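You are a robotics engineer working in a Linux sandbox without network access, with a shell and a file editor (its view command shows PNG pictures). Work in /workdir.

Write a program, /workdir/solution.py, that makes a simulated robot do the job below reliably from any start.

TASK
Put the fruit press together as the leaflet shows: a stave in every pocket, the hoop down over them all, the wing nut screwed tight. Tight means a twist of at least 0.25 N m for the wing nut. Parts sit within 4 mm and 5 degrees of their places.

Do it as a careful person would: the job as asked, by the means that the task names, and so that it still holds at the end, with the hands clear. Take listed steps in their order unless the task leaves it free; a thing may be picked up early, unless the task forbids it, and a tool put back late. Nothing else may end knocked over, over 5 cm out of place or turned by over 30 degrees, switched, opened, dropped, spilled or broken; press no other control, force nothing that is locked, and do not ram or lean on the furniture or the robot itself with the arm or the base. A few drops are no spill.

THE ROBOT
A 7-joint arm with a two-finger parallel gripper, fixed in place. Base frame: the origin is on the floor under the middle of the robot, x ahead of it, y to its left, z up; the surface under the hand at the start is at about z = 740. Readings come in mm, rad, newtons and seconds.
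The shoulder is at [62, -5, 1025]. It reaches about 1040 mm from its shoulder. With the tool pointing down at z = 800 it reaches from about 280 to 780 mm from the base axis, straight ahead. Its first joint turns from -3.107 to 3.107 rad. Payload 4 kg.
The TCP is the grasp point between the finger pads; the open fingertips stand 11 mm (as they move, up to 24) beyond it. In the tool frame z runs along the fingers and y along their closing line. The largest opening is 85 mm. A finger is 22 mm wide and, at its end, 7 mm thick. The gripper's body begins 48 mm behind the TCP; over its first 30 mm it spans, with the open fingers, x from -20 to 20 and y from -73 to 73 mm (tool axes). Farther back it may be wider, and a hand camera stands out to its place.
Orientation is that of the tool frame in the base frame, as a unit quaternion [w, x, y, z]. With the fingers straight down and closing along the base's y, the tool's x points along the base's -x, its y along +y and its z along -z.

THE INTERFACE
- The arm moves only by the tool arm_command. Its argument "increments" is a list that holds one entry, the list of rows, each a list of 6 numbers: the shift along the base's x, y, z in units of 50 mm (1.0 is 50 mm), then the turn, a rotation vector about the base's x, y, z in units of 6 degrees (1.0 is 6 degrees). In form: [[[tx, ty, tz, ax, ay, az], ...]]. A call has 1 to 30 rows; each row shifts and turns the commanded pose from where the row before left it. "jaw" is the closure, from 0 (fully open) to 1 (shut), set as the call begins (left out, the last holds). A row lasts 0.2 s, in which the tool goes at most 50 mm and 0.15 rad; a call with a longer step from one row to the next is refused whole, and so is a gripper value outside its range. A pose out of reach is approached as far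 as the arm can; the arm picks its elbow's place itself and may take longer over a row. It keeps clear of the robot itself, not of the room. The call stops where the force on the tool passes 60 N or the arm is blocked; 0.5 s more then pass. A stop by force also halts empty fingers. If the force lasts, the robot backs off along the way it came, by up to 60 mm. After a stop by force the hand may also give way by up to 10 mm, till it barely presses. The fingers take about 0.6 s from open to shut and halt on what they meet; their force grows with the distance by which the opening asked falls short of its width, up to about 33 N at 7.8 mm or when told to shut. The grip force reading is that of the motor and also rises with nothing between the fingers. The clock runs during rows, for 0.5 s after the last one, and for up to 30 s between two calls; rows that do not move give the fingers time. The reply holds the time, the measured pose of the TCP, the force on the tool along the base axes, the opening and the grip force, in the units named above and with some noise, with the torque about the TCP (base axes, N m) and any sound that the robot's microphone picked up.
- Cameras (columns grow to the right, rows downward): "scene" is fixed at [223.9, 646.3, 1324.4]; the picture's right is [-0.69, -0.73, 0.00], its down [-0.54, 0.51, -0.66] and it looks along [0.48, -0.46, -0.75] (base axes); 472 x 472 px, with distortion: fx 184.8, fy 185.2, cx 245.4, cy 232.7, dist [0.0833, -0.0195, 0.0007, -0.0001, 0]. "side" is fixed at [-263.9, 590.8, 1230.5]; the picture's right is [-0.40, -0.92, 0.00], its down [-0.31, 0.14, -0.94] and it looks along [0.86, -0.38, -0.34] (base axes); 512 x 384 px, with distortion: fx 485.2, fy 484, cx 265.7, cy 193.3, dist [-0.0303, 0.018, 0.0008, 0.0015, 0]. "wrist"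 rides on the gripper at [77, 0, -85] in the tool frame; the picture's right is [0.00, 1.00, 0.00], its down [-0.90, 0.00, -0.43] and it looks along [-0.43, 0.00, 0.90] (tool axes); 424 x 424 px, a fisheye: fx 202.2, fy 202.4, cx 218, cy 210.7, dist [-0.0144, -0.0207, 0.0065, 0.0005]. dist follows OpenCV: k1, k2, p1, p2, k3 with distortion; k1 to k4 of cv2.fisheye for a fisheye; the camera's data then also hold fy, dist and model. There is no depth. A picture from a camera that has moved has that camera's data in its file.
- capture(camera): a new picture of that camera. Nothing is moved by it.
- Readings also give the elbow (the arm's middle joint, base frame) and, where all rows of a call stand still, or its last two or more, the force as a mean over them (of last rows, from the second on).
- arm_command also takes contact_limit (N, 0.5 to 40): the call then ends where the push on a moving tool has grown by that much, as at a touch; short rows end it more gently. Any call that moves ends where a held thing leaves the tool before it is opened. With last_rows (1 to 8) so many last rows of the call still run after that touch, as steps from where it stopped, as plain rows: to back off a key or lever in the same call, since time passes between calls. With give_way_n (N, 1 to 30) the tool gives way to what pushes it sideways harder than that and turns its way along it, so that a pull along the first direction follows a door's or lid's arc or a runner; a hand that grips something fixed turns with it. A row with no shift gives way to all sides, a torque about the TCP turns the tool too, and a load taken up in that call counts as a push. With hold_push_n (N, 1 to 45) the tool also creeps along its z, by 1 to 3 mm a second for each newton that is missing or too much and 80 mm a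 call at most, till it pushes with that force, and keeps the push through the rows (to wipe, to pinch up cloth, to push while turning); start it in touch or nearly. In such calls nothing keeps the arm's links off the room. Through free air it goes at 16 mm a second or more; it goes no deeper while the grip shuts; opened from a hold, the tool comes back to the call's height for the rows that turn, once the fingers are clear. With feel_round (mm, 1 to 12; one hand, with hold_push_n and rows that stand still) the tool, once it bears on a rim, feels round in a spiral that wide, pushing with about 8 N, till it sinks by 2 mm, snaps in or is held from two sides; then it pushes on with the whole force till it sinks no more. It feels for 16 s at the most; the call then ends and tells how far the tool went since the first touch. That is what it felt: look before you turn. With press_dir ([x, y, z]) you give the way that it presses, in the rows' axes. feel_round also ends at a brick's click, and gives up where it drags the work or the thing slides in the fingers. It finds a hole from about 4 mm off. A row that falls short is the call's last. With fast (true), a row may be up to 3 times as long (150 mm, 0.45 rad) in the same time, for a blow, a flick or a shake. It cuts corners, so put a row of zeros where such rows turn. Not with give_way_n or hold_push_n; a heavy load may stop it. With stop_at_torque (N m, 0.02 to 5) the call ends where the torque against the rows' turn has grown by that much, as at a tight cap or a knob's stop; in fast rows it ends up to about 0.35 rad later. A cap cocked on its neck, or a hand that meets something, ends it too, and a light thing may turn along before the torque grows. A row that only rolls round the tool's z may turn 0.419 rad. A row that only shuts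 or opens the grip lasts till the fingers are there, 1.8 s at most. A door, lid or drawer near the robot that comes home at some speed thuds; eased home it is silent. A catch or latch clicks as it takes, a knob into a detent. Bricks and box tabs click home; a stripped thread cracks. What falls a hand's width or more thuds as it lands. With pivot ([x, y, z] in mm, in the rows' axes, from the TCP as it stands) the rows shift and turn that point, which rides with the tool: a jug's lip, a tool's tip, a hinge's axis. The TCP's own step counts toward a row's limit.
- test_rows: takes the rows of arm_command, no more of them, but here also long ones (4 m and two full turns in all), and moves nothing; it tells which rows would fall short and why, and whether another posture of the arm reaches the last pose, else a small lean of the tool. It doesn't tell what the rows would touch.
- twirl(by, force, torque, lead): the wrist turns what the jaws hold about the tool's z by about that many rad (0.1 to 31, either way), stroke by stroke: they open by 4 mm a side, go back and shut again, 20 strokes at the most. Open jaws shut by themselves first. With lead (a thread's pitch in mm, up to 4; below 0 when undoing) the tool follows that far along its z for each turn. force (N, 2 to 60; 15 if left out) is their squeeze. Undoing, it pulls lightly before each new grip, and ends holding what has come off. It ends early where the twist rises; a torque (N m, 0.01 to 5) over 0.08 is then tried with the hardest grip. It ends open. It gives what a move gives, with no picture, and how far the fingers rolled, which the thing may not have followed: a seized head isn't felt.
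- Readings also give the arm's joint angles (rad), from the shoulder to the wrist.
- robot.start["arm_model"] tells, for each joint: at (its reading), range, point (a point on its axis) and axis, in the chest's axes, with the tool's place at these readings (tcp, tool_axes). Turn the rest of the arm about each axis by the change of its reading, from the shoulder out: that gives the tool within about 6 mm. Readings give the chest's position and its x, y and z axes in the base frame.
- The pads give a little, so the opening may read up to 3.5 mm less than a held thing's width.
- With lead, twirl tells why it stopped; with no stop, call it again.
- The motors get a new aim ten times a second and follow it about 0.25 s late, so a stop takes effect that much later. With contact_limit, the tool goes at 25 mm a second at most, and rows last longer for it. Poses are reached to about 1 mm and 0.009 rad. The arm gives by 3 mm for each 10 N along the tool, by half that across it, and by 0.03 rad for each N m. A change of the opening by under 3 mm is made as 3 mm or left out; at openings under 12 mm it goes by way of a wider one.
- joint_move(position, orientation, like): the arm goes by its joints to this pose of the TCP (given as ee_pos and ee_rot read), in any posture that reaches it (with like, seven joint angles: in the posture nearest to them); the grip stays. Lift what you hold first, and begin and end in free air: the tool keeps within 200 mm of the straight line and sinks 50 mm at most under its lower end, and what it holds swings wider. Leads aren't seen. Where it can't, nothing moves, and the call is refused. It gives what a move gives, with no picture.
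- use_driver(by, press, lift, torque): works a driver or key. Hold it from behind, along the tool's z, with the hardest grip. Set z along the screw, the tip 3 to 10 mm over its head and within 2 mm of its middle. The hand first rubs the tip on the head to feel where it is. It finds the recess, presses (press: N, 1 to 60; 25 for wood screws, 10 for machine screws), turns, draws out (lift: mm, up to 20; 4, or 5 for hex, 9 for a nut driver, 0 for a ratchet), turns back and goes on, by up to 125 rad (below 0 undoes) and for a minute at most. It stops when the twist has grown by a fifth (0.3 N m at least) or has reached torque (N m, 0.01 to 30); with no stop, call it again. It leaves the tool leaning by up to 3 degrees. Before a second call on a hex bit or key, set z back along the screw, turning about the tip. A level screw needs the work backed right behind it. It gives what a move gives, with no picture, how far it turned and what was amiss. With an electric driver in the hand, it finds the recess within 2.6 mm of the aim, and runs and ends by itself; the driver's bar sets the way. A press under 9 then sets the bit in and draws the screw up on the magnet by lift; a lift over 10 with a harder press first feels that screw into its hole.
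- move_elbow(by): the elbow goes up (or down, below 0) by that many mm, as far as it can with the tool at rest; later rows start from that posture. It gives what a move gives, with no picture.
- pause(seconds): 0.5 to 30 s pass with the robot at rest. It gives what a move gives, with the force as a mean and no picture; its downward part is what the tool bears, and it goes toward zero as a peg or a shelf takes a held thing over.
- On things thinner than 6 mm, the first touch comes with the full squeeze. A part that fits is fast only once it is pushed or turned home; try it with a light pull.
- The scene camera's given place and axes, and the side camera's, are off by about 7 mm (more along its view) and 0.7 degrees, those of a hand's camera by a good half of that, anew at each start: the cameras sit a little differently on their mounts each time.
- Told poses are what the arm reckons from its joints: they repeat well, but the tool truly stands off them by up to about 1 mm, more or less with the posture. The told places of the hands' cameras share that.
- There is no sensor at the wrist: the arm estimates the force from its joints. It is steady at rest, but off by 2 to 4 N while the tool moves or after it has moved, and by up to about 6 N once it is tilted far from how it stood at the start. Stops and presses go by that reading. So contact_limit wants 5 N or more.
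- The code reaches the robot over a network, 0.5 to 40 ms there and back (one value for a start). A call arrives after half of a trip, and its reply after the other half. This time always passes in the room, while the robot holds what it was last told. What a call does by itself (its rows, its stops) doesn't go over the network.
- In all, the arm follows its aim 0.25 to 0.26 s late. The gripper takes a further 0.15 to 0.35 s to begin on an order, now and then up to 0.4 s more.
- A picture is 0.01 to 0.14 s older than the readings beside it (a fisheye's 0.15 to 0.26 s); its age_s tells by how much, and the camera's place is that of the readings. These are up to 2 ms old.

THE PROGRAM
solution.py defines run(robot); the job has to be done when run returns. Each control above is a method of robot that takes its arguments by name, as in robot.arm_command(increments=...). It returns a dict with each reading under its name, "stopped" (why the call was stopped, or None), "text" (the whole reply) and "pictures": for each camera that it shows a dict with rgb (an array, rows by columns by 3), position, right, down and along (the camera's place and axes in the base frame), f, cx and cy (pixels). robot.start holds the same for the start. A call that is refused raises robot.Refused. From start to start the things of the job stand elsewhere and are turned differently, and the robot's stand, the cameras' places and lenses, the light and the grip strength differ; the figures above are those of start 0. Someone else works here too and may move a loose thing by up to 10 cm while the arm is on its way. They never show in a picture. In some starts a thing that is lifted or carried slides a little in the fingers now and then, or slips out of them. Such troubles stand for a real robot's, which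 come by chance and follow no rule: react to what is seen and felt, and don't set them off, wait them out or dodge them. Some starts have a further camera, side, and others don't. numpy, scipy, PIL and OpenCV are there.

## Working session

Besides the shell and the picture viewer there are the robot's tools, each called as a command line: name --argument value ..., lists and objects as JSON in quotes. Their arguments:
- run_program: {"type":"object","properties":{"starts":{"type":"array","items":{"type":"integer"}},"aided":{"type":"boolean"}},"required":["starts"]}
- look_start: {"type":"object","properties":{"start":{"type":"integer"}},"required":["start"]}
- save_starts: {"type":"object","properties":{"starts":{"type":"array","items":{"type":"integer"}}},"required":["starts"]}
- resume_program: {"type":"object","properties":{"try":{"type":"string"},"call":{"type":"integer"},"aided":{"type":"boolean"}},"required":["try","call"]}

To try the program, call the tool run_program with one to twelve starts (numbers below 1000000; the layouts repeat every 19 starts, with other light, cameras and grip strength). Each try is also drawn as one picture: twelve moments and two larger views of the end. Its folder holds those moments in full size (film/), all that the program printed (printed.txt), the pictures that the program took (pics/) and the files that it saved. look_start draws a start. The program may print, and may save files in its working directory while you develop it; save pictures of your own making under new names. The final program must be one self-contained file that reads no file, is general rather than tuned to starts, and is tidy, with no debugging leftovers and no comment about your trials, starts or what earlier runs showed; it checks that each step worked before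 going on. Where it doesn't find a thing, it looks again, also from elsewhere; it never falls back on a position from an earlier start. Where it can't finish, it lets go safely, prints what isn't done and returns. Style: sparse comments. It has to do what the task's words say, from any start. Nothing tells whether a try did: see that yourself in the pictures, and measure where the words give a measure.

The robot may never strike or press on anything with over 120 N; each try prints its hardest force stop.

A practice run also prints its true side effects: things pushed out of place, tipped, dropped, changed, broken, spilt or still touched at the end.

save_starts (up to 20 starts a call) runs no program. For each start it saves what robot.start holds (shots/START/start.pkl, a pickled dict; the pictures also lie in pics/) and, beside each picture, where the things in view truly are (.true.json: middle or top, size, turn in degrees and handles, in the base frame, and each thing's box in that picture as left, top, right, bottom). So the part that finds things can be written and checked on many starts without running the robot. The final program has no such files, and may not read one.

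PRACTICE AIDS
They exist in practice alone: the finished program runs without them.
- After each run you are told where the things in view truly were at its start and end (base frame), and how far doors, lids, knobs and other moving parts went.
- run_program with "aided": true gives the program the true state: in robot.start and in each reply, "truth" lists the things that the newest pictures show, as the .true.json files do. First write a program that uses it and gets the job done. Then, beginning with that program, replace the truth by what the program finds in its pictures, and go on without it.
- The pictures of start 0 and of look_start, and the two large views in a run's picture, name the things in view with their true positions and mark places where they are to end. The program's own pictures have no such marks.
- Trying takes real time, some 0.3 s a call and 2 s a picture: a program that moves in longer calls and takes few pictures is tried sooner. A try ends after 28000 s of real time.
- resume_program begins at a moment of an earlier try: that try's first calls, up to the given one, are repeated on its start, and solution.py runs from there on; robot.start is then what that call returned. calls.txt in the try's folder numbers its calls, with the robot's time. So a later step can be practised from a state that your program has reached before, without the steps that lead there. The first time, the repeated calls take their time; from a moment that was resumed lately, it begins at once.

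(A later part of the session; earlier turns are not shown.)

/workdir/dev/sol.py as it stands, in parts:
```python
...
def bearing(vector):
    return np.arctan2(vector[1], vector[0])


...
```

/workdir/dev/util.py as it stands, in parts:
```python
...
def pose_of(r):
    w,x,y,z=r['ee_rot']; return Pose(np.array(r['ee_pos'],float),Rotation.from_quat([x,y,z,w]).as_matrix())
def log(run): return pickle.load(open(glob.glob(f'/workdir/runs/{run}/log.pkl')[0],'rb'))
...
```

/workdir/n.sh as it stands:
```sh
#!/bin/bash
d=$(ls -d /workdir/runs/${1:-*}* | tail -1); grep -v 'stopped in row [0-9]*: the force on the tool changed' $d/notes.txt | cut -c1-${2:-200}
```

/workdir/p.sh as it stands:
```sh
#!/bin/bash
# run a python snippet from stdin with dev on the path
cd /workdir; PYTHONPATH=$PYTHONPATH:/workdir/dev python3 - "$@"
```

```bash
cd /workdir && cat >> dev/util.py <<'E'
def calls(run,a,b):
    for i,(n,kw,r) in enumerate(log(run)):
        if a<=i<=b and 'ee_pos' in r and n!='capture':
            P=pose_of(r); print(i,n[:5],len(kw.get('increments',[[]])[0]),{k[:7]:round(v,2) for k,v in kw.items() if np.isscalar(v)},P.p,round(np.degrees(bearing(-P.R[:,0]))),round(np.degrees(np.arccos(-P.R[2,2])),1),'j7',round(r['joint angles'][6],2),np.array(r['ft_force']),np.array(r['moment']),r['gripper_width'],(r['stopped'] or '')[:60])
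E
./p.sh <<'E'
from util import *
calls('014_start0',412,437)
print(log('014_start0')[433][2]['text'])
E
for s in 1 2 3 4 6; do echo == $s; ./n.sh 014_start$s 170 | grep -A28 "wing nut seen" | grep -v "cand\|truth \[\]\|not to be found" | head -40; done
```

```text
412 arm_c 4 {} [636.3 240.6 966.8] -67 0.2 j7 1.55 [ 1.3 -0.8 -2.3] [-0.07  0.19 -0.02] 30.0 
414 arm_c 3 {} [636.3 240.6 966.6] -67 0.2 j7 1.55 [ 1.3 -0.7 -2.3] [-0.06  0.19 -0.01] 30.0 
415 arm_c 3 {} [636.3 240.6 966.6] -67 0.2 j7 1.55 [ 1.2 -0.7 -2.3] [-0.06  0.18 -0.02] 30.0 
416 arm_c 18 {'contact': 6} [636.4 240.8 944.6] -67 0.2 j7 1.56 [-2.1 -2.1 -1.3] [ 0.11  0.1  -0.01] 30.0 
417 arm_c 9 {'contact': 6} [636.4 240.8 944.6] -67 0.2 j7 1.56 [ 0.2 -1.   0.3] [ 0.07  0.15 -0.02] 30.0 stopped in row 5: the force on the tool changed by as much a
418 arm_c 24 {'hold_pu': 4, 'stop_at': 0.45} [636.4 240.4 943.7] 112 0.2 j7 -1.35 [ 1.3 -0.6  2.1] [0.11 0.19 0.06] 30.0 
419 arm_c 2 {'jaw': 0.48} [636.4 240.4 943.7] 112 0.2 j7 -1.35 [ 0.7 -0.6 -0.5] [0.11 0.18 0.02] 44.4 
420 arm_c 26 {} [636.8 240.3 972.5] -67 0.3 j7 1.55 [ 0.3 -0.5 -0.4] [-0.04  0.14  0.08] 44.4 
421 arm_c 4 {'contact': 8} [636.7 240.8 942.5] -67 0.3 j7 1.54 [ 1.1 -0.6  0.2] [-0.08  0.21 -0.04] 44.4 
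422 arm_c 2 {'jaw': 1.0} [636.4 240.6 942.2] -67 0.3 j7 1.54 [-0.4 -1.4  0.4] [ 0.    0.18 -0.03] 30.0 
423 arm_c 24 {'hold_pu': 4, 'stop_at': 0.45} [636.2 240.6 941.3] 113 0.1 j7 -1.36 [-1.1 -1.9  5.6] [0.03 0.16 0.09] 30.0 
424 arm_c 2 {'jaw': 0.48} [636.2 240.6 941.3] 113 0.1 j7 -1.36 [ 0.5 -0.6  0.2] [0.09 0.02 0.08] 44.4 
425 arm_c 26 {} [637.  240.6 967.6] -67 0.5 j7 1.54 [ 0.7 -1.  -1.2] [0.06 0.18 0.02] 44.4 
426 arm_c 4 {'contact': 8} [636.9 240.6 937.3] -67 0.4 j7 1.54 [-0.3 -0.8  0.5] [ 0.01 -0.02  0.03] 44.4 
427 arm_c 2 {'jaw': 1.0} [636.4 240.4 937.4] -67 0.5 j7 1.54 [-2.2 -1.4  0.4] [-0.07  0.11  0.07] 30.0 
428 arm_c 24 {'hold_pu': 4, 'stop_at': 0.45} [636.4 240.5 937.1] -127 0.3 j7 0.57 [-2.9 -2.4  5.9] [0.02 0.12 0.1 ] 30.0 
429 arm_c 24 {'hold_pu': 4, 'stop_at': 0.45} [636.4 240.4 936.8] 173 0.5 j7 -0.39 [-1.8 -0.3  3.2] [-0.13  0.11  0.13] 30.0 
430 arm_c 24 {'hold_pu': 4, 'stop_at': 0.45} [636.3 240.6 936.6] 113 0.4 j7 -1.36 [-1.5 -1.   4.2] [-0.09  0.24  0.12] 30.0 
431 arm_c 2 {'jaw': 0.48} [636.3 240.7 936.7] 113 0.4 j7 -1.36 [ 0.8 -0.5 -1.5] [-0.03  0.19  0.06] 44.0 
432 arm_c 25 {} [636.7 241.1 963.7] -67 0.2 j7 1.53 [-0.2  1.   2.3] [-0.06  0.1   0.02] 44.0 
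433 arm_c 4 {'contact': 8} [636.8 240.9 963.7] -67 0.4 j7 1.53 [ 0.1 -0.2  1.7] [-0.09  0.06  0.05] 44.0 stopped in row 2: the force on the tool changed by as much a
434 arm_c 2 {'jaw': 1.0} [636.8 240.7 965.4] -68 0.3 j7 1.52 [-1.1 -0.9  2.9] [-0.06 -0.06 -0.01] 0.0 
435 arm_c 24 {'hold_pu': 4, 'stop_at': 0.45} [636.8 240.2 965.4] -71 0.3 j7 1.46 [ 0.6 -0.9  0.3] [0.   0.11 0.  ] 0.0 stopped in row 2: the held thing left the tool; the commande
436 arm_c 4 {} [636.9 240.  965.5] -73 0.3 j7 1.43 [ 0.8 -0.6 -0.6] [-0.02  0.17 -0.08] 0.0 
437 arm_c 4 {} [636.9 240.  965.5] -75 0.2 j7 1.41 [ 0.  -1.1 -0.8] [ 0.03  0.03 -0.06] 0.0 
time: 827.3
ee_pos: [636.8, 240.9, 963.7]
ee_rot: [-0.001, 0.552, 0.834, 0.003]
ft_force: [0.1, -0.2, 1.7]
moment: [-0.09, 0.06, 0.05]
gripper_width: 44.0
gripper_force: 0.4
joint angles: [0.347, 0.84, -0.12, 0.843, 0.087, 1.461, 1.534]
elbow: [356.2, 101.1, 1306.1]
joints allow a turn about the tool's z of: [5.061, -1.745]
chest position: [-0.1, 0.1, 1024.9]
chest axes: [[1.0, 0.0, 0.0], [0.0, 1.0, 0.0], [0.0, 0.0, 1.0]]
stopped in row 2: the force on the tool changed by as much as was asked; the commanded pose now lies on the row's line, as far along as the tool got
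== 1
[410] wing nut seen [ 0.08 -0.44  0.  ] 0.7 grip 30 0.0 TRUE(tool) [-0.83 -0.4  -0.  ] tilt 0
[416]    lifted TRUE(tool) [-1.18 -0.17  0.49] tilt 0
[420] wing nut in hand [(array([-2.09,  0.09,  3.37]), 0.2, 0.77), (array([-2.62,  0.09,  3.39]), 1.5, 0.78)] TRUE(tool) [-0.37  0.07  0.5 ] tilt 0 30.0
[425] stroke 7.3 [-0.07, 0.07, -0.08] 30.0
[430] stroke 3.9 [-0.07, 0.22, 0.04] 30.0
[437] stroke 0.8 [0.14, 0.41, 0.02] 30.0
[444] stroke -2.6 [0.1, 0.03, -0.03] 30.0
[449] stopped: stopped in row 2: the held thing left the tool; the commanded pose is now the measured one
[449] tight? 27.504680302808083 [0.14, 0.03, 0.04] stopped in row 2: the held thing left the tool; the commanded pose is now the measured one
[450] tight? 27.504680302808083 [0.21, 0.08, 0.02] None
[451] tight? 27.504680302808083 [0.11, -0.01, -0.01] None
[452] tight? 27.504680302808083 [0.11, -0.01, 0.01] None
[453] tight? 27.504680302808083 [0.08, 0.11, -0.03] None
[454] tight? 27.504680302808083 [0.05, 0.07, 0.0] None
[455] tight? 27.504680302808083 [0.05, 0.01, 0.0] None
[456] tight? 27.498014030627132 [-0.05, 0.07, 0.01] None
[460]    sits wing nut 1 [0.12 0.2  1.05] 0.0 0.38 TRUE(tool) [ 0.39 -0.58 -6.43] tilt 0
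[469]    sits wing nut 3 [-0.74  0.83  3.8 ] 0.3 0.51 TRUE(tool) [-0.66  1.96 -3.07] tilt 0
[469] TROUBLE wing nut the wing nut is not in its place
[471]    truth [('oak stave', [584.0, 215.0, 823.0], 0, -63.0)] tcp [ 550.5  222.9 1038.3]
== 2
[377] wing nut seen [0.33 1.69 0.  ] 0.65 grip 30 0.0 TRUE(tool) [-0.87  0.94  0.  ] tilt 0
[383]    lifted TRUE(tool) [-1.7   0.48  0.  ] tilt 0
[387] wing nut in hand [(array([-2.38, -0.07,  2.11]), 0.1, 0.77), (array([-2.92, -0.08,  2.42]), 0.8, 0.78)] TRUE(tool) [-1.09  0.    0.1 ] tilt 0 30.0
[392] stroke 8.0 [-0.13, 0.46, -0.07] 30.0
[397] stroke 5.4 [0.09, 0.22, 0.14] 30.0
[402] stroke 3.5 [-0.02, 0.14, 0.06] 30.0
[409] stroke 1.1 [-0.04, 0.16, 0.04] 30.0
[416] stroke -2.0 [-0.16, 0.29, 0.11] 30.0
[423] stroke -5.3 [-0.02, 0.23, 0.01] 28.8
[430] stroke -5.0 [-0.17, 0.08, 0.14] 30.0
[437] stroke -5.2 [-0.33, 0.43, 0.16] 30.0
[444] stroke -8.3 [-0.22, 0.24, 0.13] 32.0
[451] stroke -10.6 [-0.14, 0.36, -0.01] 31.6
[458] stroke -13.0 [-0.05, 0.28, 0.05] 30.8
[465] stroke -14.3 [-0.12, 0.16, -0.04] 30.8
[472] stroke -14.5 [-0.29, 0.32, 0.06] 30.8
[479] stroke -14.3 [-0.11, 0.27, 0.02] 30.8
[486] stroke -14.6 [-0.31, 0.4, -0.04] 30.8
[493] stroke -14.8 [-0.36, 0.4, 0.08] 30.8
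[500] stroke -14.9 [-0.19, 0.2, 0.1] 30.8
[507] stroke -14.2 [-0.2, 0.31, 0.1] 30.8
[514] stroke -14.4 [-0.13, 0.31, -0.04] 30.8
[521] stroke -13.9 [-0.28, 0.41, 0.12] 30.8
[528] stroke -14.6 [-0.18, 0.31, 0.16] 30.8
[535] stroke -14.1 [-0.12, 0.24, 0.11] 30.8
[539] tight? -14.694276753281656 [-0.24, 0.25, 0.16] None
[540] tight? -14.69827228712245 [-0.09, 0.18, 0.12] None
[541] tight? -14.694577429319565 [-0.08, 0.39, 0.06] None
[542] tight? -14.69475341579232 [-0.22, 0.27, 0.06] None
== 3
[368] wing nut seen [-0.47 -0.11  0.  ] 0.69 grip 30 0.0 TRUE(tool) [-0.38 -0.34  0.  ] tilt 0
[374]    lifted TRUE(tool) [-0.82 -0.46 -0.2 ] tilt 0
[376] stopped: the held thing left the tool; the commanded pose is now the measured one
[376] ['heard: thud']
[376] TROUBLE wing nut the arm stopped: the held thing left the tool; the commanded pose is now the measured one
[378]    truth [('wing nut', [467.0, 289.0, 753.0], 180, 133.0)] tcp [ 461.   258.3 1006.7]
[417]    truth [('wing nut', [467.0, 289.0, 753.0], 180, 133.0)] tcp [ 729.5 -159.2  929.4]
--
[448] wing nut seen [-1.84  1.22  0.  ] 0.6 grip 12 0.0 TRUE(tool) [-1.37 -0.09 -0.  ] tilt 180
[454]    lifted TRUE(tool) [-1.7  -0.8  -0.54] tilt 180
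[457] wing nut in hand [(array([ 2.63, -0.69, -1.41]), 0.1, 0.53), (array([ 2.62, -0.68, -1.4 ]), 0.1, 0.53)] TRUE(tool) [-1.68 -0.43 -0.7 ] tilt 180 11.9
[460] wing nut seated [0.33 0.16 1.95] [-2.  -0.1 -0.2]
[466] wing nut seen [ 3.08 -2.13  0.  ] 0.67 grip 30 0.0 
[472]    lifted TRUE(tool) [-0.72 -0.36 -0.64] tilt 180
[476] wing nut in hand [(array([-1.94, -0.16,  3.17]), 0.1, 0.59), (array([-2.76, -0.13,  3.44]), 1.1, 0.6)] TRUE(tool) [-0.17 -0.64 -0.44] tilt 180 30.0
[483] stroke -3.6 [-0.12, 0.1, 0.02] 30.0
[490] stroke -6.4 [0.33, -0.16, -0.08] 30.0
[497] stroke -11.0 [-0.18, -0.32, -0.03] 32.0
[504] stroke -14.8 [0.01, -0.24, -0.1] 31.7
[511] stroke -16.4 [0.05, 0.04, -0.12] 31.7
[518] stroke -16.4 [-0.29, 0.03, 0.01] 31.7
[523] stroke 11.8 [0.05, -0.17, -0.14] 29.7
[528] stroke 12.0 [0.16, -0.24, -0.08] 29.0
[533] stroke 11.8 [-0.24, 0.17, 0.06] 28.7
[538] stroke 11.9 [-0.25, 0.05, -0.03] 28.7
[540] TROUBLE wing nut the arm stopped: it fell short
[542]    truth [('strainer disc', [636.0, 240.0, 800.0], 0, -48.0), ('press plate', [636.0, 242.0, 825.0], 0, -62.0), ('spacer block', [636.0, 242.0, 870.0], 0, 104.0), (
[582]    truth [('wing nut', [636.0, 241.0, 921.0], 180, -172.0)] tcp [ 729.3 -159.4  928.8]
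== 4
[368] wing nut seen [-0.36  0.18  0.  ] 0.66 grip 30 0.0 TRUE(tool) [ 0.17  0.55 -0.  ] tilt 0
[374]    lifted TRUE(tool) [ 0.98 -0.74 -0.1 ] tilt 0
[378] wing nut in hand [(array([-1.42, -0.06,  3.16]), 0.2, 0.74), (array([-1.78, -0.03,  3.34]), 0.9, 0.74)] TRUE(tool) [0.88 0.02 0.3 ] tilt 0 30.1
[383] stroke 6.6 [-0.21, 0.5, -0.12] 30.1
[388] stroke 4.6 [-0.05, 0.42, 0.0] 30.1
[393] stroke 3.2 [0.0, 0.19, -0.12] 30.1
[400] stroke 0.7 [0.08, 0.17, 0.05] 30.1
[407] stroke -1.5 [-0.01, 0.3, 0.19] 30.1
[414] stroke -3.7 [-0.24, 0.22, -0.17] 30.1
[421] stroke -5.7 [-0.33, 0.22, 0.05] 30.1
[428] stroke -7.1 [-0.12, 0.13, 0.0] 30.1
[433] stopped: stopped in row 3: the held thing left the tool; the commanded pose is now the measured one
[433] tight? 23.64694256987275 [-0.29, 0.24, -0.15] stopped in row 3: the held thing left the tool; the commanded pose is now the measured one
[434] tight? 23.64893628484799 [-0.29, 0.07, -0.14] None
[435] tight? 23.747077487356705 [-0.1, 0.11, -0.1] None
[436] tight? 23.747134938545287 [-0.02, -0.04, -0.14] None
[437] tight? 23.747202172225684 [-0.19, 0.01, -0.15] None
[438] tight? 23.847260083593028 [-0.05, 0.29, -0.16] None
[439] tight? 23.747327585694848 [0.07, 0.12, -0.09] None
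[440] tight? 23.747397600115733 [-0.11, 0.03, -0.16] None
[444]    sits wing nut 1 [ 0.02 -0.43  1.21] 0.3 0.59 TRUE(tool) [ 0.01  0.23 -3.3 ] tilt 0
[447] DONE
== 6
[365] wing nut seen [-0.4   0.28  0.  ] 0.64 grip 30 0.0 TRUE(tool) [-0.18  0.5   0.  ] tilt 0
[371]    lifted TRUE(tool) [-0.19  0.32  0.6 ] tilt 0
[375] wing nut in hand [(array([-1.63,  0.09,  2.55]), 0.1, 0.76), (array([-2.1 ,  0.08,  2.87]), 0.4, 0.76)] TRUE(tool) [-0.24 -0.36 -0.1 ] tilt 0 30.0
[380] stroke 7.3 [-0.04, 0.16, 0.0] 30.0
[387] stroke 2.7 [0.06, 0.29, 0.06] 30.0
[394] stroke -1.7 [0.06, -0.22, -0.01] 30.0
[399] stopped: stopped in row 2: the held thing left the tool; the commanded pose is now the measured one
[399] tight? 28.777568796758942 [0.2, 0.04, -0.03] stopped in row 2: the held thing left the tool; the commanded pose is now the measured one
[400] tight? 28.877573421622515 [0.19, 0.0, -0.05] None
[401] tight? 28.880355320881677 [0.2, 0.0, 0.03] None
[402] tight? 28.877597212712203 [0.26, -0.02, 0.01] None
[403] tight? 28.87760927169461 [0.2, 0.05, -0.03] None
[404] tight? 28.88030828327726 [0.15, 0.13, -0.01] None
[405] tight? 28.880294405382074 [0.13, 0.1, -0.01] None
[406] tight? 28.880284168494427 [0.02, 0.08, 0.02] None
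[410]    sits wing nut 1 [-0.55 -0.61  1.83] 0.3 0.43 TRUE(tool) [ 0.51  0.45 -6.61] tilt 0
[419]    sits wing nut 3 [0.34 0.06 6.68] 0.2 0.64 TRUE(tool) [-0.32  0.65 -1.7 ] tilt 0
[419] TROUBLE wing nut the wing nut is not in its place
```

```bash
cd /workdir && ./n.sh 014_start1 190 | grep -B3 -A6 "TROUBLE \(strainer\|hoop\)" | grep -v cand; ./p.sh <<'E'
from util import *
import glob
for run in ['012_start1','012_start3','014_start1','014_start3']:
    L=log(run)
    for i,(n,kw,r) in enumerate(L):
        if 'left the tool' in (r.get('stopped') or ''):
            print(run,i)
            for j in range(i-6,i+1):
                if 'ee_pos' in L[j][2] and L[j][0]!='capture': print('   ',j,L[j][0],L[j][2]['time'],L[j][2]['ee_pos'],L[j][2]['gripper_width'],L[j][2]['gripper_force'])
            break
E
```

```text
[31] strainer seen [-0.3  -0.35  0.  ] 0.66 grip 24 39.0 TRUE(tool) [ 0.02 -1.07 -0.02] tilt 0
[35] TROUBLE strainer the strainer is not in the fingers
[37]    truth [] tcp [582.9 -18.5 770.3]
[51] strainer seen [-1.28  0.49  0.  ] 0.64 grip 24 39.0 TRUE(tool) [-0.06 -0.73  0.05] tilt 0
[57]    lifted TRUE(tool) [ 0.2   0.11 -0.31] tilt 0
[61] strainer in hand [(array([-0.93, -0.03,  1.89]), 0.2, 0.74), (array([-0.35, -0.  ,  1.34]), 0.6, 0.75)] TRUE(tool) [0.03 0.4  0.37] tilt 0 23.9
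[66] strainer seated [0.49 0.74 0.59] [ 0.2  0.2 -0.8]
--
[326]    lifted TRUE(tool) [-6.72 -0.45 -4.3 ] tilt 0
[327] stopped: stopped in row 5: the held thing left the tool; the commanded pose is now the measured one
[327] ['heard: thud']
[327] TROUBLE hoop the arm stopped: stopped in row 5: the held thing left the tool; the commanded pose is now the measured one
[329]    truth [] tcp [960.5 138.9 942.3]
[343] hoop seen [-0.38  0.52  0.  ] 0.71 grip 18.2 50.0 TRUE(tool) [-0.04  0.92  0.73] tilt 0
[349]    lifted TRUE(tool) [-4.03  0.29 -5.8 ] tilt 0
[353] hoop in hand [(array([-4.93,  0.92, -5.63]), 0.1, 0.83), (array([-5.12,  0.69, -6.18]), 0.8, 0.83)] TRUE(tool) [-4.15  1.13 -5.21] tilt 1 17.9
[357] hoop seated [-0.41  0.47  0.2 ] [0.8 1.7 0.1]
012_start1 315
    309 arm_command 482.2 [529.4, 97.5, 842.0] 54.0 0.1
    311 arm_command 482.9 [529.7, 96.6, 826.4] 54.0 0.1
    312 arm_command 485.0 [529.4, 96.6, 792.1] 54.0 0.0
    313 arm_command 487.1 [529.5, 96.6, 792.4] 41.4 36.4
    314 arm_command 488.0 [529.8, 96.5, 794.2] 41.4 36.3
    315 arm_command 489.3 [529.2, 96.2, 841.8] 5.3 2.7
012_start3 30
    24 arm_command 60.3 [725.6, 47.3, 823.0] 36.3 0.0
    26 arm_command 61.3 [724.6, 47.5, 808.2] 36.3 0.1
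    27 arm_command 63.5 [723.7, 47.8, 772.5] 36.3 0.1
    28 arm_command 64.8 [724.6, 47.3, 773.9] 26.1 40.3
    29 arm_command 65.7 [723.4, 47.8, 774.2] 26.1 39.8
    30 arm_command 66.7 [723.5, 47.4, 822.7] 0.0 27.9
014_start1 327
    321 arm_command 606.1 [961.1, 138.5, 816.8] 30.0 0.0
    322 arm_command 609.0 [960.9, 138.1, 766.7] 29.6 0.1
    323 arm_command 610.5 [961.3, 137.9, 767.5] 17.1 36.9
    324 arm_command 612.2 [960.2, 138.1, 768.0] 17.1 36.5
    325 arm_command 613.1 [961.2, 138.0, 823.6] 17.1 36.5
    327 arm_command 615.2 [960.5, 138.9, 942.3] 0.0 29.9
014_start3 376
    370 arm_command 705.1 [417.2, 250.7, 766.9] 41.9 0.0
    371 arm_command 706.5 [417.2, 250.7, 766.9] 30.0 39.9
    372 arm_command 707.4 [417.2, 250.7, 768.0] 30.0 39.9
    373 arm_command 708.5 [416.7, 250.7, 816.7] 30.0 39.8
    375 arm_command 710.6 [417.4, 250.3, 1000.8] 30.0 39.8
    376 joint_move 712.1 [461.0, 258.3, 1006.7] 0.0 25.2
```

```bash
cd /workdir && ./p.sh <<'E'
from util import *
calls('014_start1',28,36)
print()
calls('014_start2',386,424)
E
for s in 0 1 2 3 4 6; do echo == $s; ./n.sh 014_start$s 150 | grep "lifted" | awk -F'[][]' '{split($4,a," "); if (a[1]*a[1]+a[2]*a[2]+a[3]*a[3]>4) print $0}';  ./n.sh 014_start$s 150 | grep " hop " | cut -c1-90; done
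```

```text
28 arm_c 1 {} [528.4 347.1 959.5] 117 25.9 j7 -2.1 [-1.4 -0.9  1.8] [ 0.21 -0.04 -0.09] 36.5 
29 joint 0 {} [582.9 -18.5 960.3] 108 39.0 j7 -0.87 [ 0.5  1.9 -1.6] [0.01 0.36 0.14] 36.5 
30 arm_c 7 {'contact': 14} [582.5 -18.3 820.3] 108 39.0 j7 -0.72 [0.9 1.1 0.1] [-0.01  0.22  0.17] 36.5 
32 arm_c 1 {} [582.6 -18.3 820.4] 108 39.0 j7 -0.72 [0.8 1.1 0.1] [-0.01  0.23  0.16] 36.5 
33 arm_c 13 {'contact': 9} [582.9 -18.6 770.3] 108 39.0 j7 -0.68 [ 1.   0.9 -0.6] [0.06 0.25 0.15] 36.5 
34 arm_c 2 {'jaw': 1.0} [582.9 -18.5 770.3] 108 39.0 j7 -0.68 [ 1.   0.9 -0.7] [0.07 0.25 0.15] 0.0 
35 arm_c 2 {'jaw': 0.58} [582.9 -18.5 770.3] 108 39.0 j7 -0.68 [ 0.8  0.9 -0.7] [0.07 0.24 0.14] 36.1 
36 pause 0 {'seconds': 1.0} [582.9 -18.6 770.3] 108 39.0 j7 -0.68 [ 0.9  1.  -0.6] [0.05 0.24 0.14] 36.1 

386 arm_c 4 {} [494.6 311.6 965.9] -55 0.1 j7 1.58 [ 0.3  1.5 -0.9] [-0.2   0.37  0.  ] 30.0 
388 arm_c 3 {} [492.8 313.1 968.3] -55 0.1 j7 1.58 [-0.1  1.2 -1.2] [-0.16  0.18 -0.04] 30.0 
389 arm_c 3 {} [493.6 313.8 968.2] -55 0.1 j7 1.58 [ 0.8  0.3 -1. ] [-0.05  0.35 -0.05] 30.0 
390 arm_c 18 {'contact': 6} [493.2 313.2 946.2] -54 0.3 j7 1.58 [ 0.9  0.9 -1.3] [-0.29  0.12  0.2 ] 30.0 
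391 arm_c 9 {'contact': 6} [493.6 313.2 945.2] -55 0.1 j7 1.58 [ 1.1 -0.1  0.6] [0.   0.44 0.08] 30.0 stopped in row 5: the force on the tool changed by as much a
392 arm_c 24 {'hold_pu': 4, 'stop_at': 0.45} [495.6 310.1 944.4] 126 0.1 j7 -1.22 [2.1 4.  2.6] [-0.13  0.46 -0.07] 30.0 
393 arm_c 2 {'jaw': 0.48} [495.6 310.1 944.4] 125 0.2 j7 -1.23 [ 0.8  1.2 -0.2] [-0.09  0.49 -0.12] 44.4 
394 arm_c 26 {} [494.  311.1 973.2] -54 0.1 j7 1.56 [-0.6  2.   0.8] [-0.25  0.05  0.1 ] 44.4 
395 arm_c 4 {'contact': 8} [494.2 311.2 942.7] -54 0.1 j7 1.56 [0.7 0.7 1. ] [-0.04  0.31  0.14] 44.4 
396 arm_c 2 {'jaw': 1.0} [494.6 311.3 943. ] -54 0.2 j7 1.56 [2.4 1.6 1.3] [-0.03  0.3   0.15] 30.0 
397 arm_c 24 {'hold_pu': 4, 'stop_at': 0.45} [494.6 311.8 941.8] 126 0.1 j7 -1.25 [2.6 1.7 3. ] [0.09 0.22 0.14] 30.0 
398 arm_c 2 {'jaw': 0.48} [493.9 311.5 940.6] 126 0.1 j7 -1.25 [-0.3  1.5  0.2] [-0.24  0.23  0.  ] 44.4 
399 arm_c 26 {} [493.9 311.1 971.1] -54 0.3 j7 1.54 [0.4 1.3 0.3] [-0.05  0.25 -0.02] 44.4 
400 arm_c 4 {'contact': 8} [493.9 311.1 940.8] -55 0.3 j7 1.53 [1.1 0.3 1.5] [-0.03  0.24  0.22] 44.4 
401 arm_c 2 {'jaw': 1.0} [494.3 311.6 941. ] -55 0.3 j7 1.53 [2.3 0.6 0.7] [0.12 0.12 0.17] 30.0 
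402 arm_c 24 {'hold_pu': 4, 'stop_at': 0.45} [494.7 311.4 939.9] 126 0.3 j7 -1.26 [1.7 2.7 1.7] [-0.02  0.14  0.06] 30.0 
403 arm_c 2 {'jaw': 0.48} [493.5 310.8 938.9] 126 0.3 j7 -1.27 [0.4 1.4 0.7] [-0.23  0.48  0.01] 44.4 
404 arm_c 25 {} [493.6 311.6 968.4] -54 0.4 j7 1.52 [0.9 0.1 0.8] [0.02 0.23 0.12] 44.4 
405 arm_c 4 {'contact': 8} [493.7 311.4 938.9] -55 0.3 j7 1.51 [-0.3  1.3  1.9] [-0.17  0.18  0.19] 44.4 
406 arm_c 2 {'jaw': 1.0} [494.1 311.6 938.8] -55 0.6 j7 1.51 [2.8 2.9 0.8] [-0.26  0.28  0.13] 30.0 
407 arm_c 24 {'hold_pu': 4, 'stop_at': 0.45} [494.5 311.7 938.4] -114 0.4 j7 0.58 [3.6 0.9 3.9] [0.12 0.4  0.11] 30.0 
408 arm_c 24 {'hold_pu': 4, 'stop_at': 0.45} [494.9 311.7 938. ] -175 0.3 j7 -0.35 [2.5 2.1 3.6] [0.03 0.12 0.03] 30.0 
409 arm_c 24 {'hold_pu': 4, 'stop_at': 0.45} [494.6 311.5 937.5] 126 0.0 j7 -1.27 [4.  2.  5.2] [-0.04  0.16  0.04] 30.0 
410 arm_c 2 {'jaw': 0.48} [494.6 311.5 937.5] 126 0.0 j7 -1.27 [0.5 1.2 1.5] [-0.08  0.17  0.  ] 44.4 
411 arm_c 26 {} [493.8 311.5 965.9] -54 0.4 j7 1.5 [ 0.6 -0.1  0.5] [ 0.02  0.22 -0.09] 44.4 
412 arm_c 4 {'contact': 8} [492.9 311.5 935.9] -54 0.4 j7 1.5 [-0.2  0.7  0.9] [-0.11  0.2   0.08] 44.4 
413 arm_c 2 {'jaw': 1.0} [493.6 312.4 936.3] -54 0.4 j7 1.5 [2.2 2.1 1.2] [0.02 0.19 0.04] 30.0 
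414 arm_c 24 {'hold_pu': 4, 'stop_at': 0.45} [494.9 312.4 935.8] -114 0.4 j7 0.57 [3.4 3.7 4.8] [-0.01  0.16  0.17] 30.0 
415 arm_c 24 {'hold_pu': 4, 'stop_at': 0.45} [495.5 311.5 935.5] -174 0.3 j7 -0.36 [4.5 3.  2.8] [0.02 0.17 0.07] 30.0 
416 arm_c 24 {'hold_pu': 4, 'stop_at': 0.45} [495.2 310.8 934.4] 126 0.3 j7 -1.28 [3.5 2.3 3.9] [-0.16  0.29  0.11] 30.0 
417 arm_c 2 {'jaw': 0.48} [495.2 310.9 934.5] 126 0.3 j7 -1.28 [-0.6  0.8  0.5] [0.01 0.25 0.07] 44.4 
418 arm_c 26 {} [492.7 311.8 962.2] -54 0.5 j7 1.48 [1.1 1.2 0. ] [-0.24  0.48 -0.04] 44.4 
419 arm_c 4 {'contact': 8} [492.7 311.6 931.4] -54 0.5 j7 1.49 [0.  0.6 1.2] [-0.07  0.21  0.05] 44.4 
420 arm_c 2 {'jaw': 1.0} [493.8 312.5 932.2] -55 0.5 j7 1.48 [3.1 2.4 1.3] [-0.2   0.21  0.04] 29.6 
421 arm_c 24 {'hold_pu': 4, 'stop_at': 0.45} [495.  312.7 931.7] -114 0.6 j7 0.56 [6.  2.  3.6] [-0.12  0.22  0.04] 29.6 
422 arm_c 24 {'hold_pu': 4, 'stop_at': 0.45} [494.9 311.4 931.1] -174 0.5 j7 -0.36 [6.4 2.3 4. ] [0.02 0.47 0.06] 28.8 
423 arm_c 24 {'hold_pu': 4, 'stop_at': 0.45} [494.5 311.5 931.1] 126 0.3 j7 -1.29 [4.4 3.  5.1] [-0.02  0.23  0.01] 28.8 
424 arm_c 2 {'jaw': 0.48} [494.5 311.5 931.1] 126 0.3 j7 -1.29 [0.9 1.3 1.6] [-0.11  0.29 -0.03] 44.4 
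== 0
[308]    lifted TRUE(tool) [-4.31 -0.28 -0.23] tilt 0
[43] strainer hop [0. 0. 0.] at [  0.27   0.3  129.18] [-1.1  1.3  0.6]
== 1
[168]    lifted TRUE(tool) [ 0.24 -0.24  4.3 ] tilt 1
[326]    lifted TRUE(tool) [-6.72 -0.45 -4.3 ] tilt 0
[349]    lifted TRUE(tool) [-4.03  0.29 -5.8 ] tilt 0
== 2
== 3
[306]    lifted TRUE(tool) [-3.2  -0.07  0.21] tilt 0
== 4
[37]    lifted TRUE(tool) [-2.11 -0.03  1.19] tilt 0
== 6
```

```bash
cd /workdir && ./p.sh <<'E'
from util import *
import re,glob
rows={}
for f in sorted(glob.glob('runs/014*/notes.txt')):
    for l in open(f):
        m=re.match(r'\[\d+\] (.*) in hand \[\(array\(\[(.*?)\]\), (.*?), (.*?)\), \(array\(\[(.*?)\]\), (.*?), (.*?)\)\] TRUE\(tool\) \[(.*?)\] tilt (\d+)',l)
        if m and int(m[9])<90:
            a=np.array(eval('['+m[2]+']')); t=np.array(m[8].split(),float)
            rows.setdefault(m[1],[]).append(np.r_[a-t,float(m[4]),float(m[6]),float(m[7])-float(m[4])])
for k,v in rows.items():
    v=np.array(v); print(k,len(v),'mean',v.mean(0),'sd',v.std(0))
    if k!='stave': print(v)
E
```

```text
strainer 6 mean [-0.84 -0.15  1.81  0.7   0.53  0.02] sd [0.62 0.54 0.43 0.05 0.32 0.03]
[[-1.52  0.74  1.77  0.72  0.4   0.01]
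 [-0.96 -0.43  1.52  0.74  0.6   0.01]
 [-1.08 -0.39  1.77  0.7   1.2   0.08]
 [-0.59 -0.98  1.82  0.7   0.4   0.03]
 [ 0.39  0.14  1.3   0.6   0.2   0.  ]
 [-1.28  0.04  2.67  0.73  0.4  -0.02]]
press plate 6 mean [-0.89 -0.36  0.79  0.56  1.22  0.03] sd [0.63 0.5  0.41 0.03 0.36 0.02]
[[-1.31 -0.38  1.32  0.54  1.2   0.04]
 [ 0.23 -0.38  0.01  0.62  0.7   0.03]
 [-1.53 -0.07  0.99  0.55  1.5   0.05]
 [-1.46 -1.33  0.64  0.57  1.2   0.03]
 [-0.47 -0.32  1.06  0.56  0.9  -0.01]
 [-0.8   0.32  0.71  0.52  1.8   0.06]]
stave 60 mean [-3.45 -0.06  4.78  0.79  1.23  0.03] sd [2.86 0.45 3.23 0.08 0.71 0.04]
hoop 6 mean [-0.54  0.15  0.92  0.79  1.03  0.02] sd [0.31 0.59 0.76 0.03 0.53 0.03]
[[-1.02  0.3   0.83  0.78  0.7   0.  ]
 [-0.78 -0.21 -0.42  0.83  0.8   0.  ]
 [-0.19 -0.26  0.97  0.83  0.3  -0.02]
 [-0.37  1.35  1.11  0.74  1.    0.02]
 [-0.21 -0.44  2.18  0.75  1.9   0.08]
 [-0.69  0.18  0.84  0.79  1.5   0.02]]
spacer 6 mean [-0.69  0.09  1.47  0.67  0.43  0.  ] sd [0.4  0.46 0.4  0.06 0.34 0.01]
[[-1.09  0.06  1.64  0.56  1.1   0.  ]
 [-0.35  0.62  0.94  0.7   0.6  -0.01]
 [ 0.   -0.5   1.07  0.74  0.4   0.01]
 [-1.1   0.54  2.14  0.7   0.2   0.  ]
 [-0.92 -0.51  1.41  0.68  0.1   0.  ]
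 [-0.66  0.34  1.59  0.61  0.2   0.  ]]
washer 6 mean [-2.2   0.13  3.17  0.71  1.65  0.03] sd [2.01 0.48 3.24 0.07 0.9  0.03]
[[-0.7   0.32  1.61  0.77  1.6   0.02]
 [-0.87  0.23  0.66  0.68  3.1   0.08]
 [-1.03 -0.35  0.71  0.69  0.9   0.  ]
 [-6.07  0.72  9.61  0.68  1.8   0.01]
 [-0.85  0.52  1.37  0.83  0.3   0.  ]
 [-3.67 -0.65  5.08  0.62  2.2   0.05]]
wing nut 6 mean [-1.62  0.05  2.36  0.75  0.92  0.01] sd [0.33 0.2  0.44 0.01 0.32 0.01]
[[-1.49 -0.13  1.86  0.75  1.    0.02]
 [-1.52  0.12  1.9   0.73  0.9   0.  ]
 [-1.72  0.02  2.87  0.77  1.5   0.01]
 [-1.29 -0.07  2.01  0.77  0.8   0.01]
 [-2.3  -0.08  2.86  0.74  0.9   0.  ]
 [-1.39  0.45  2.65  0.76  0.4   0.  ]]
```

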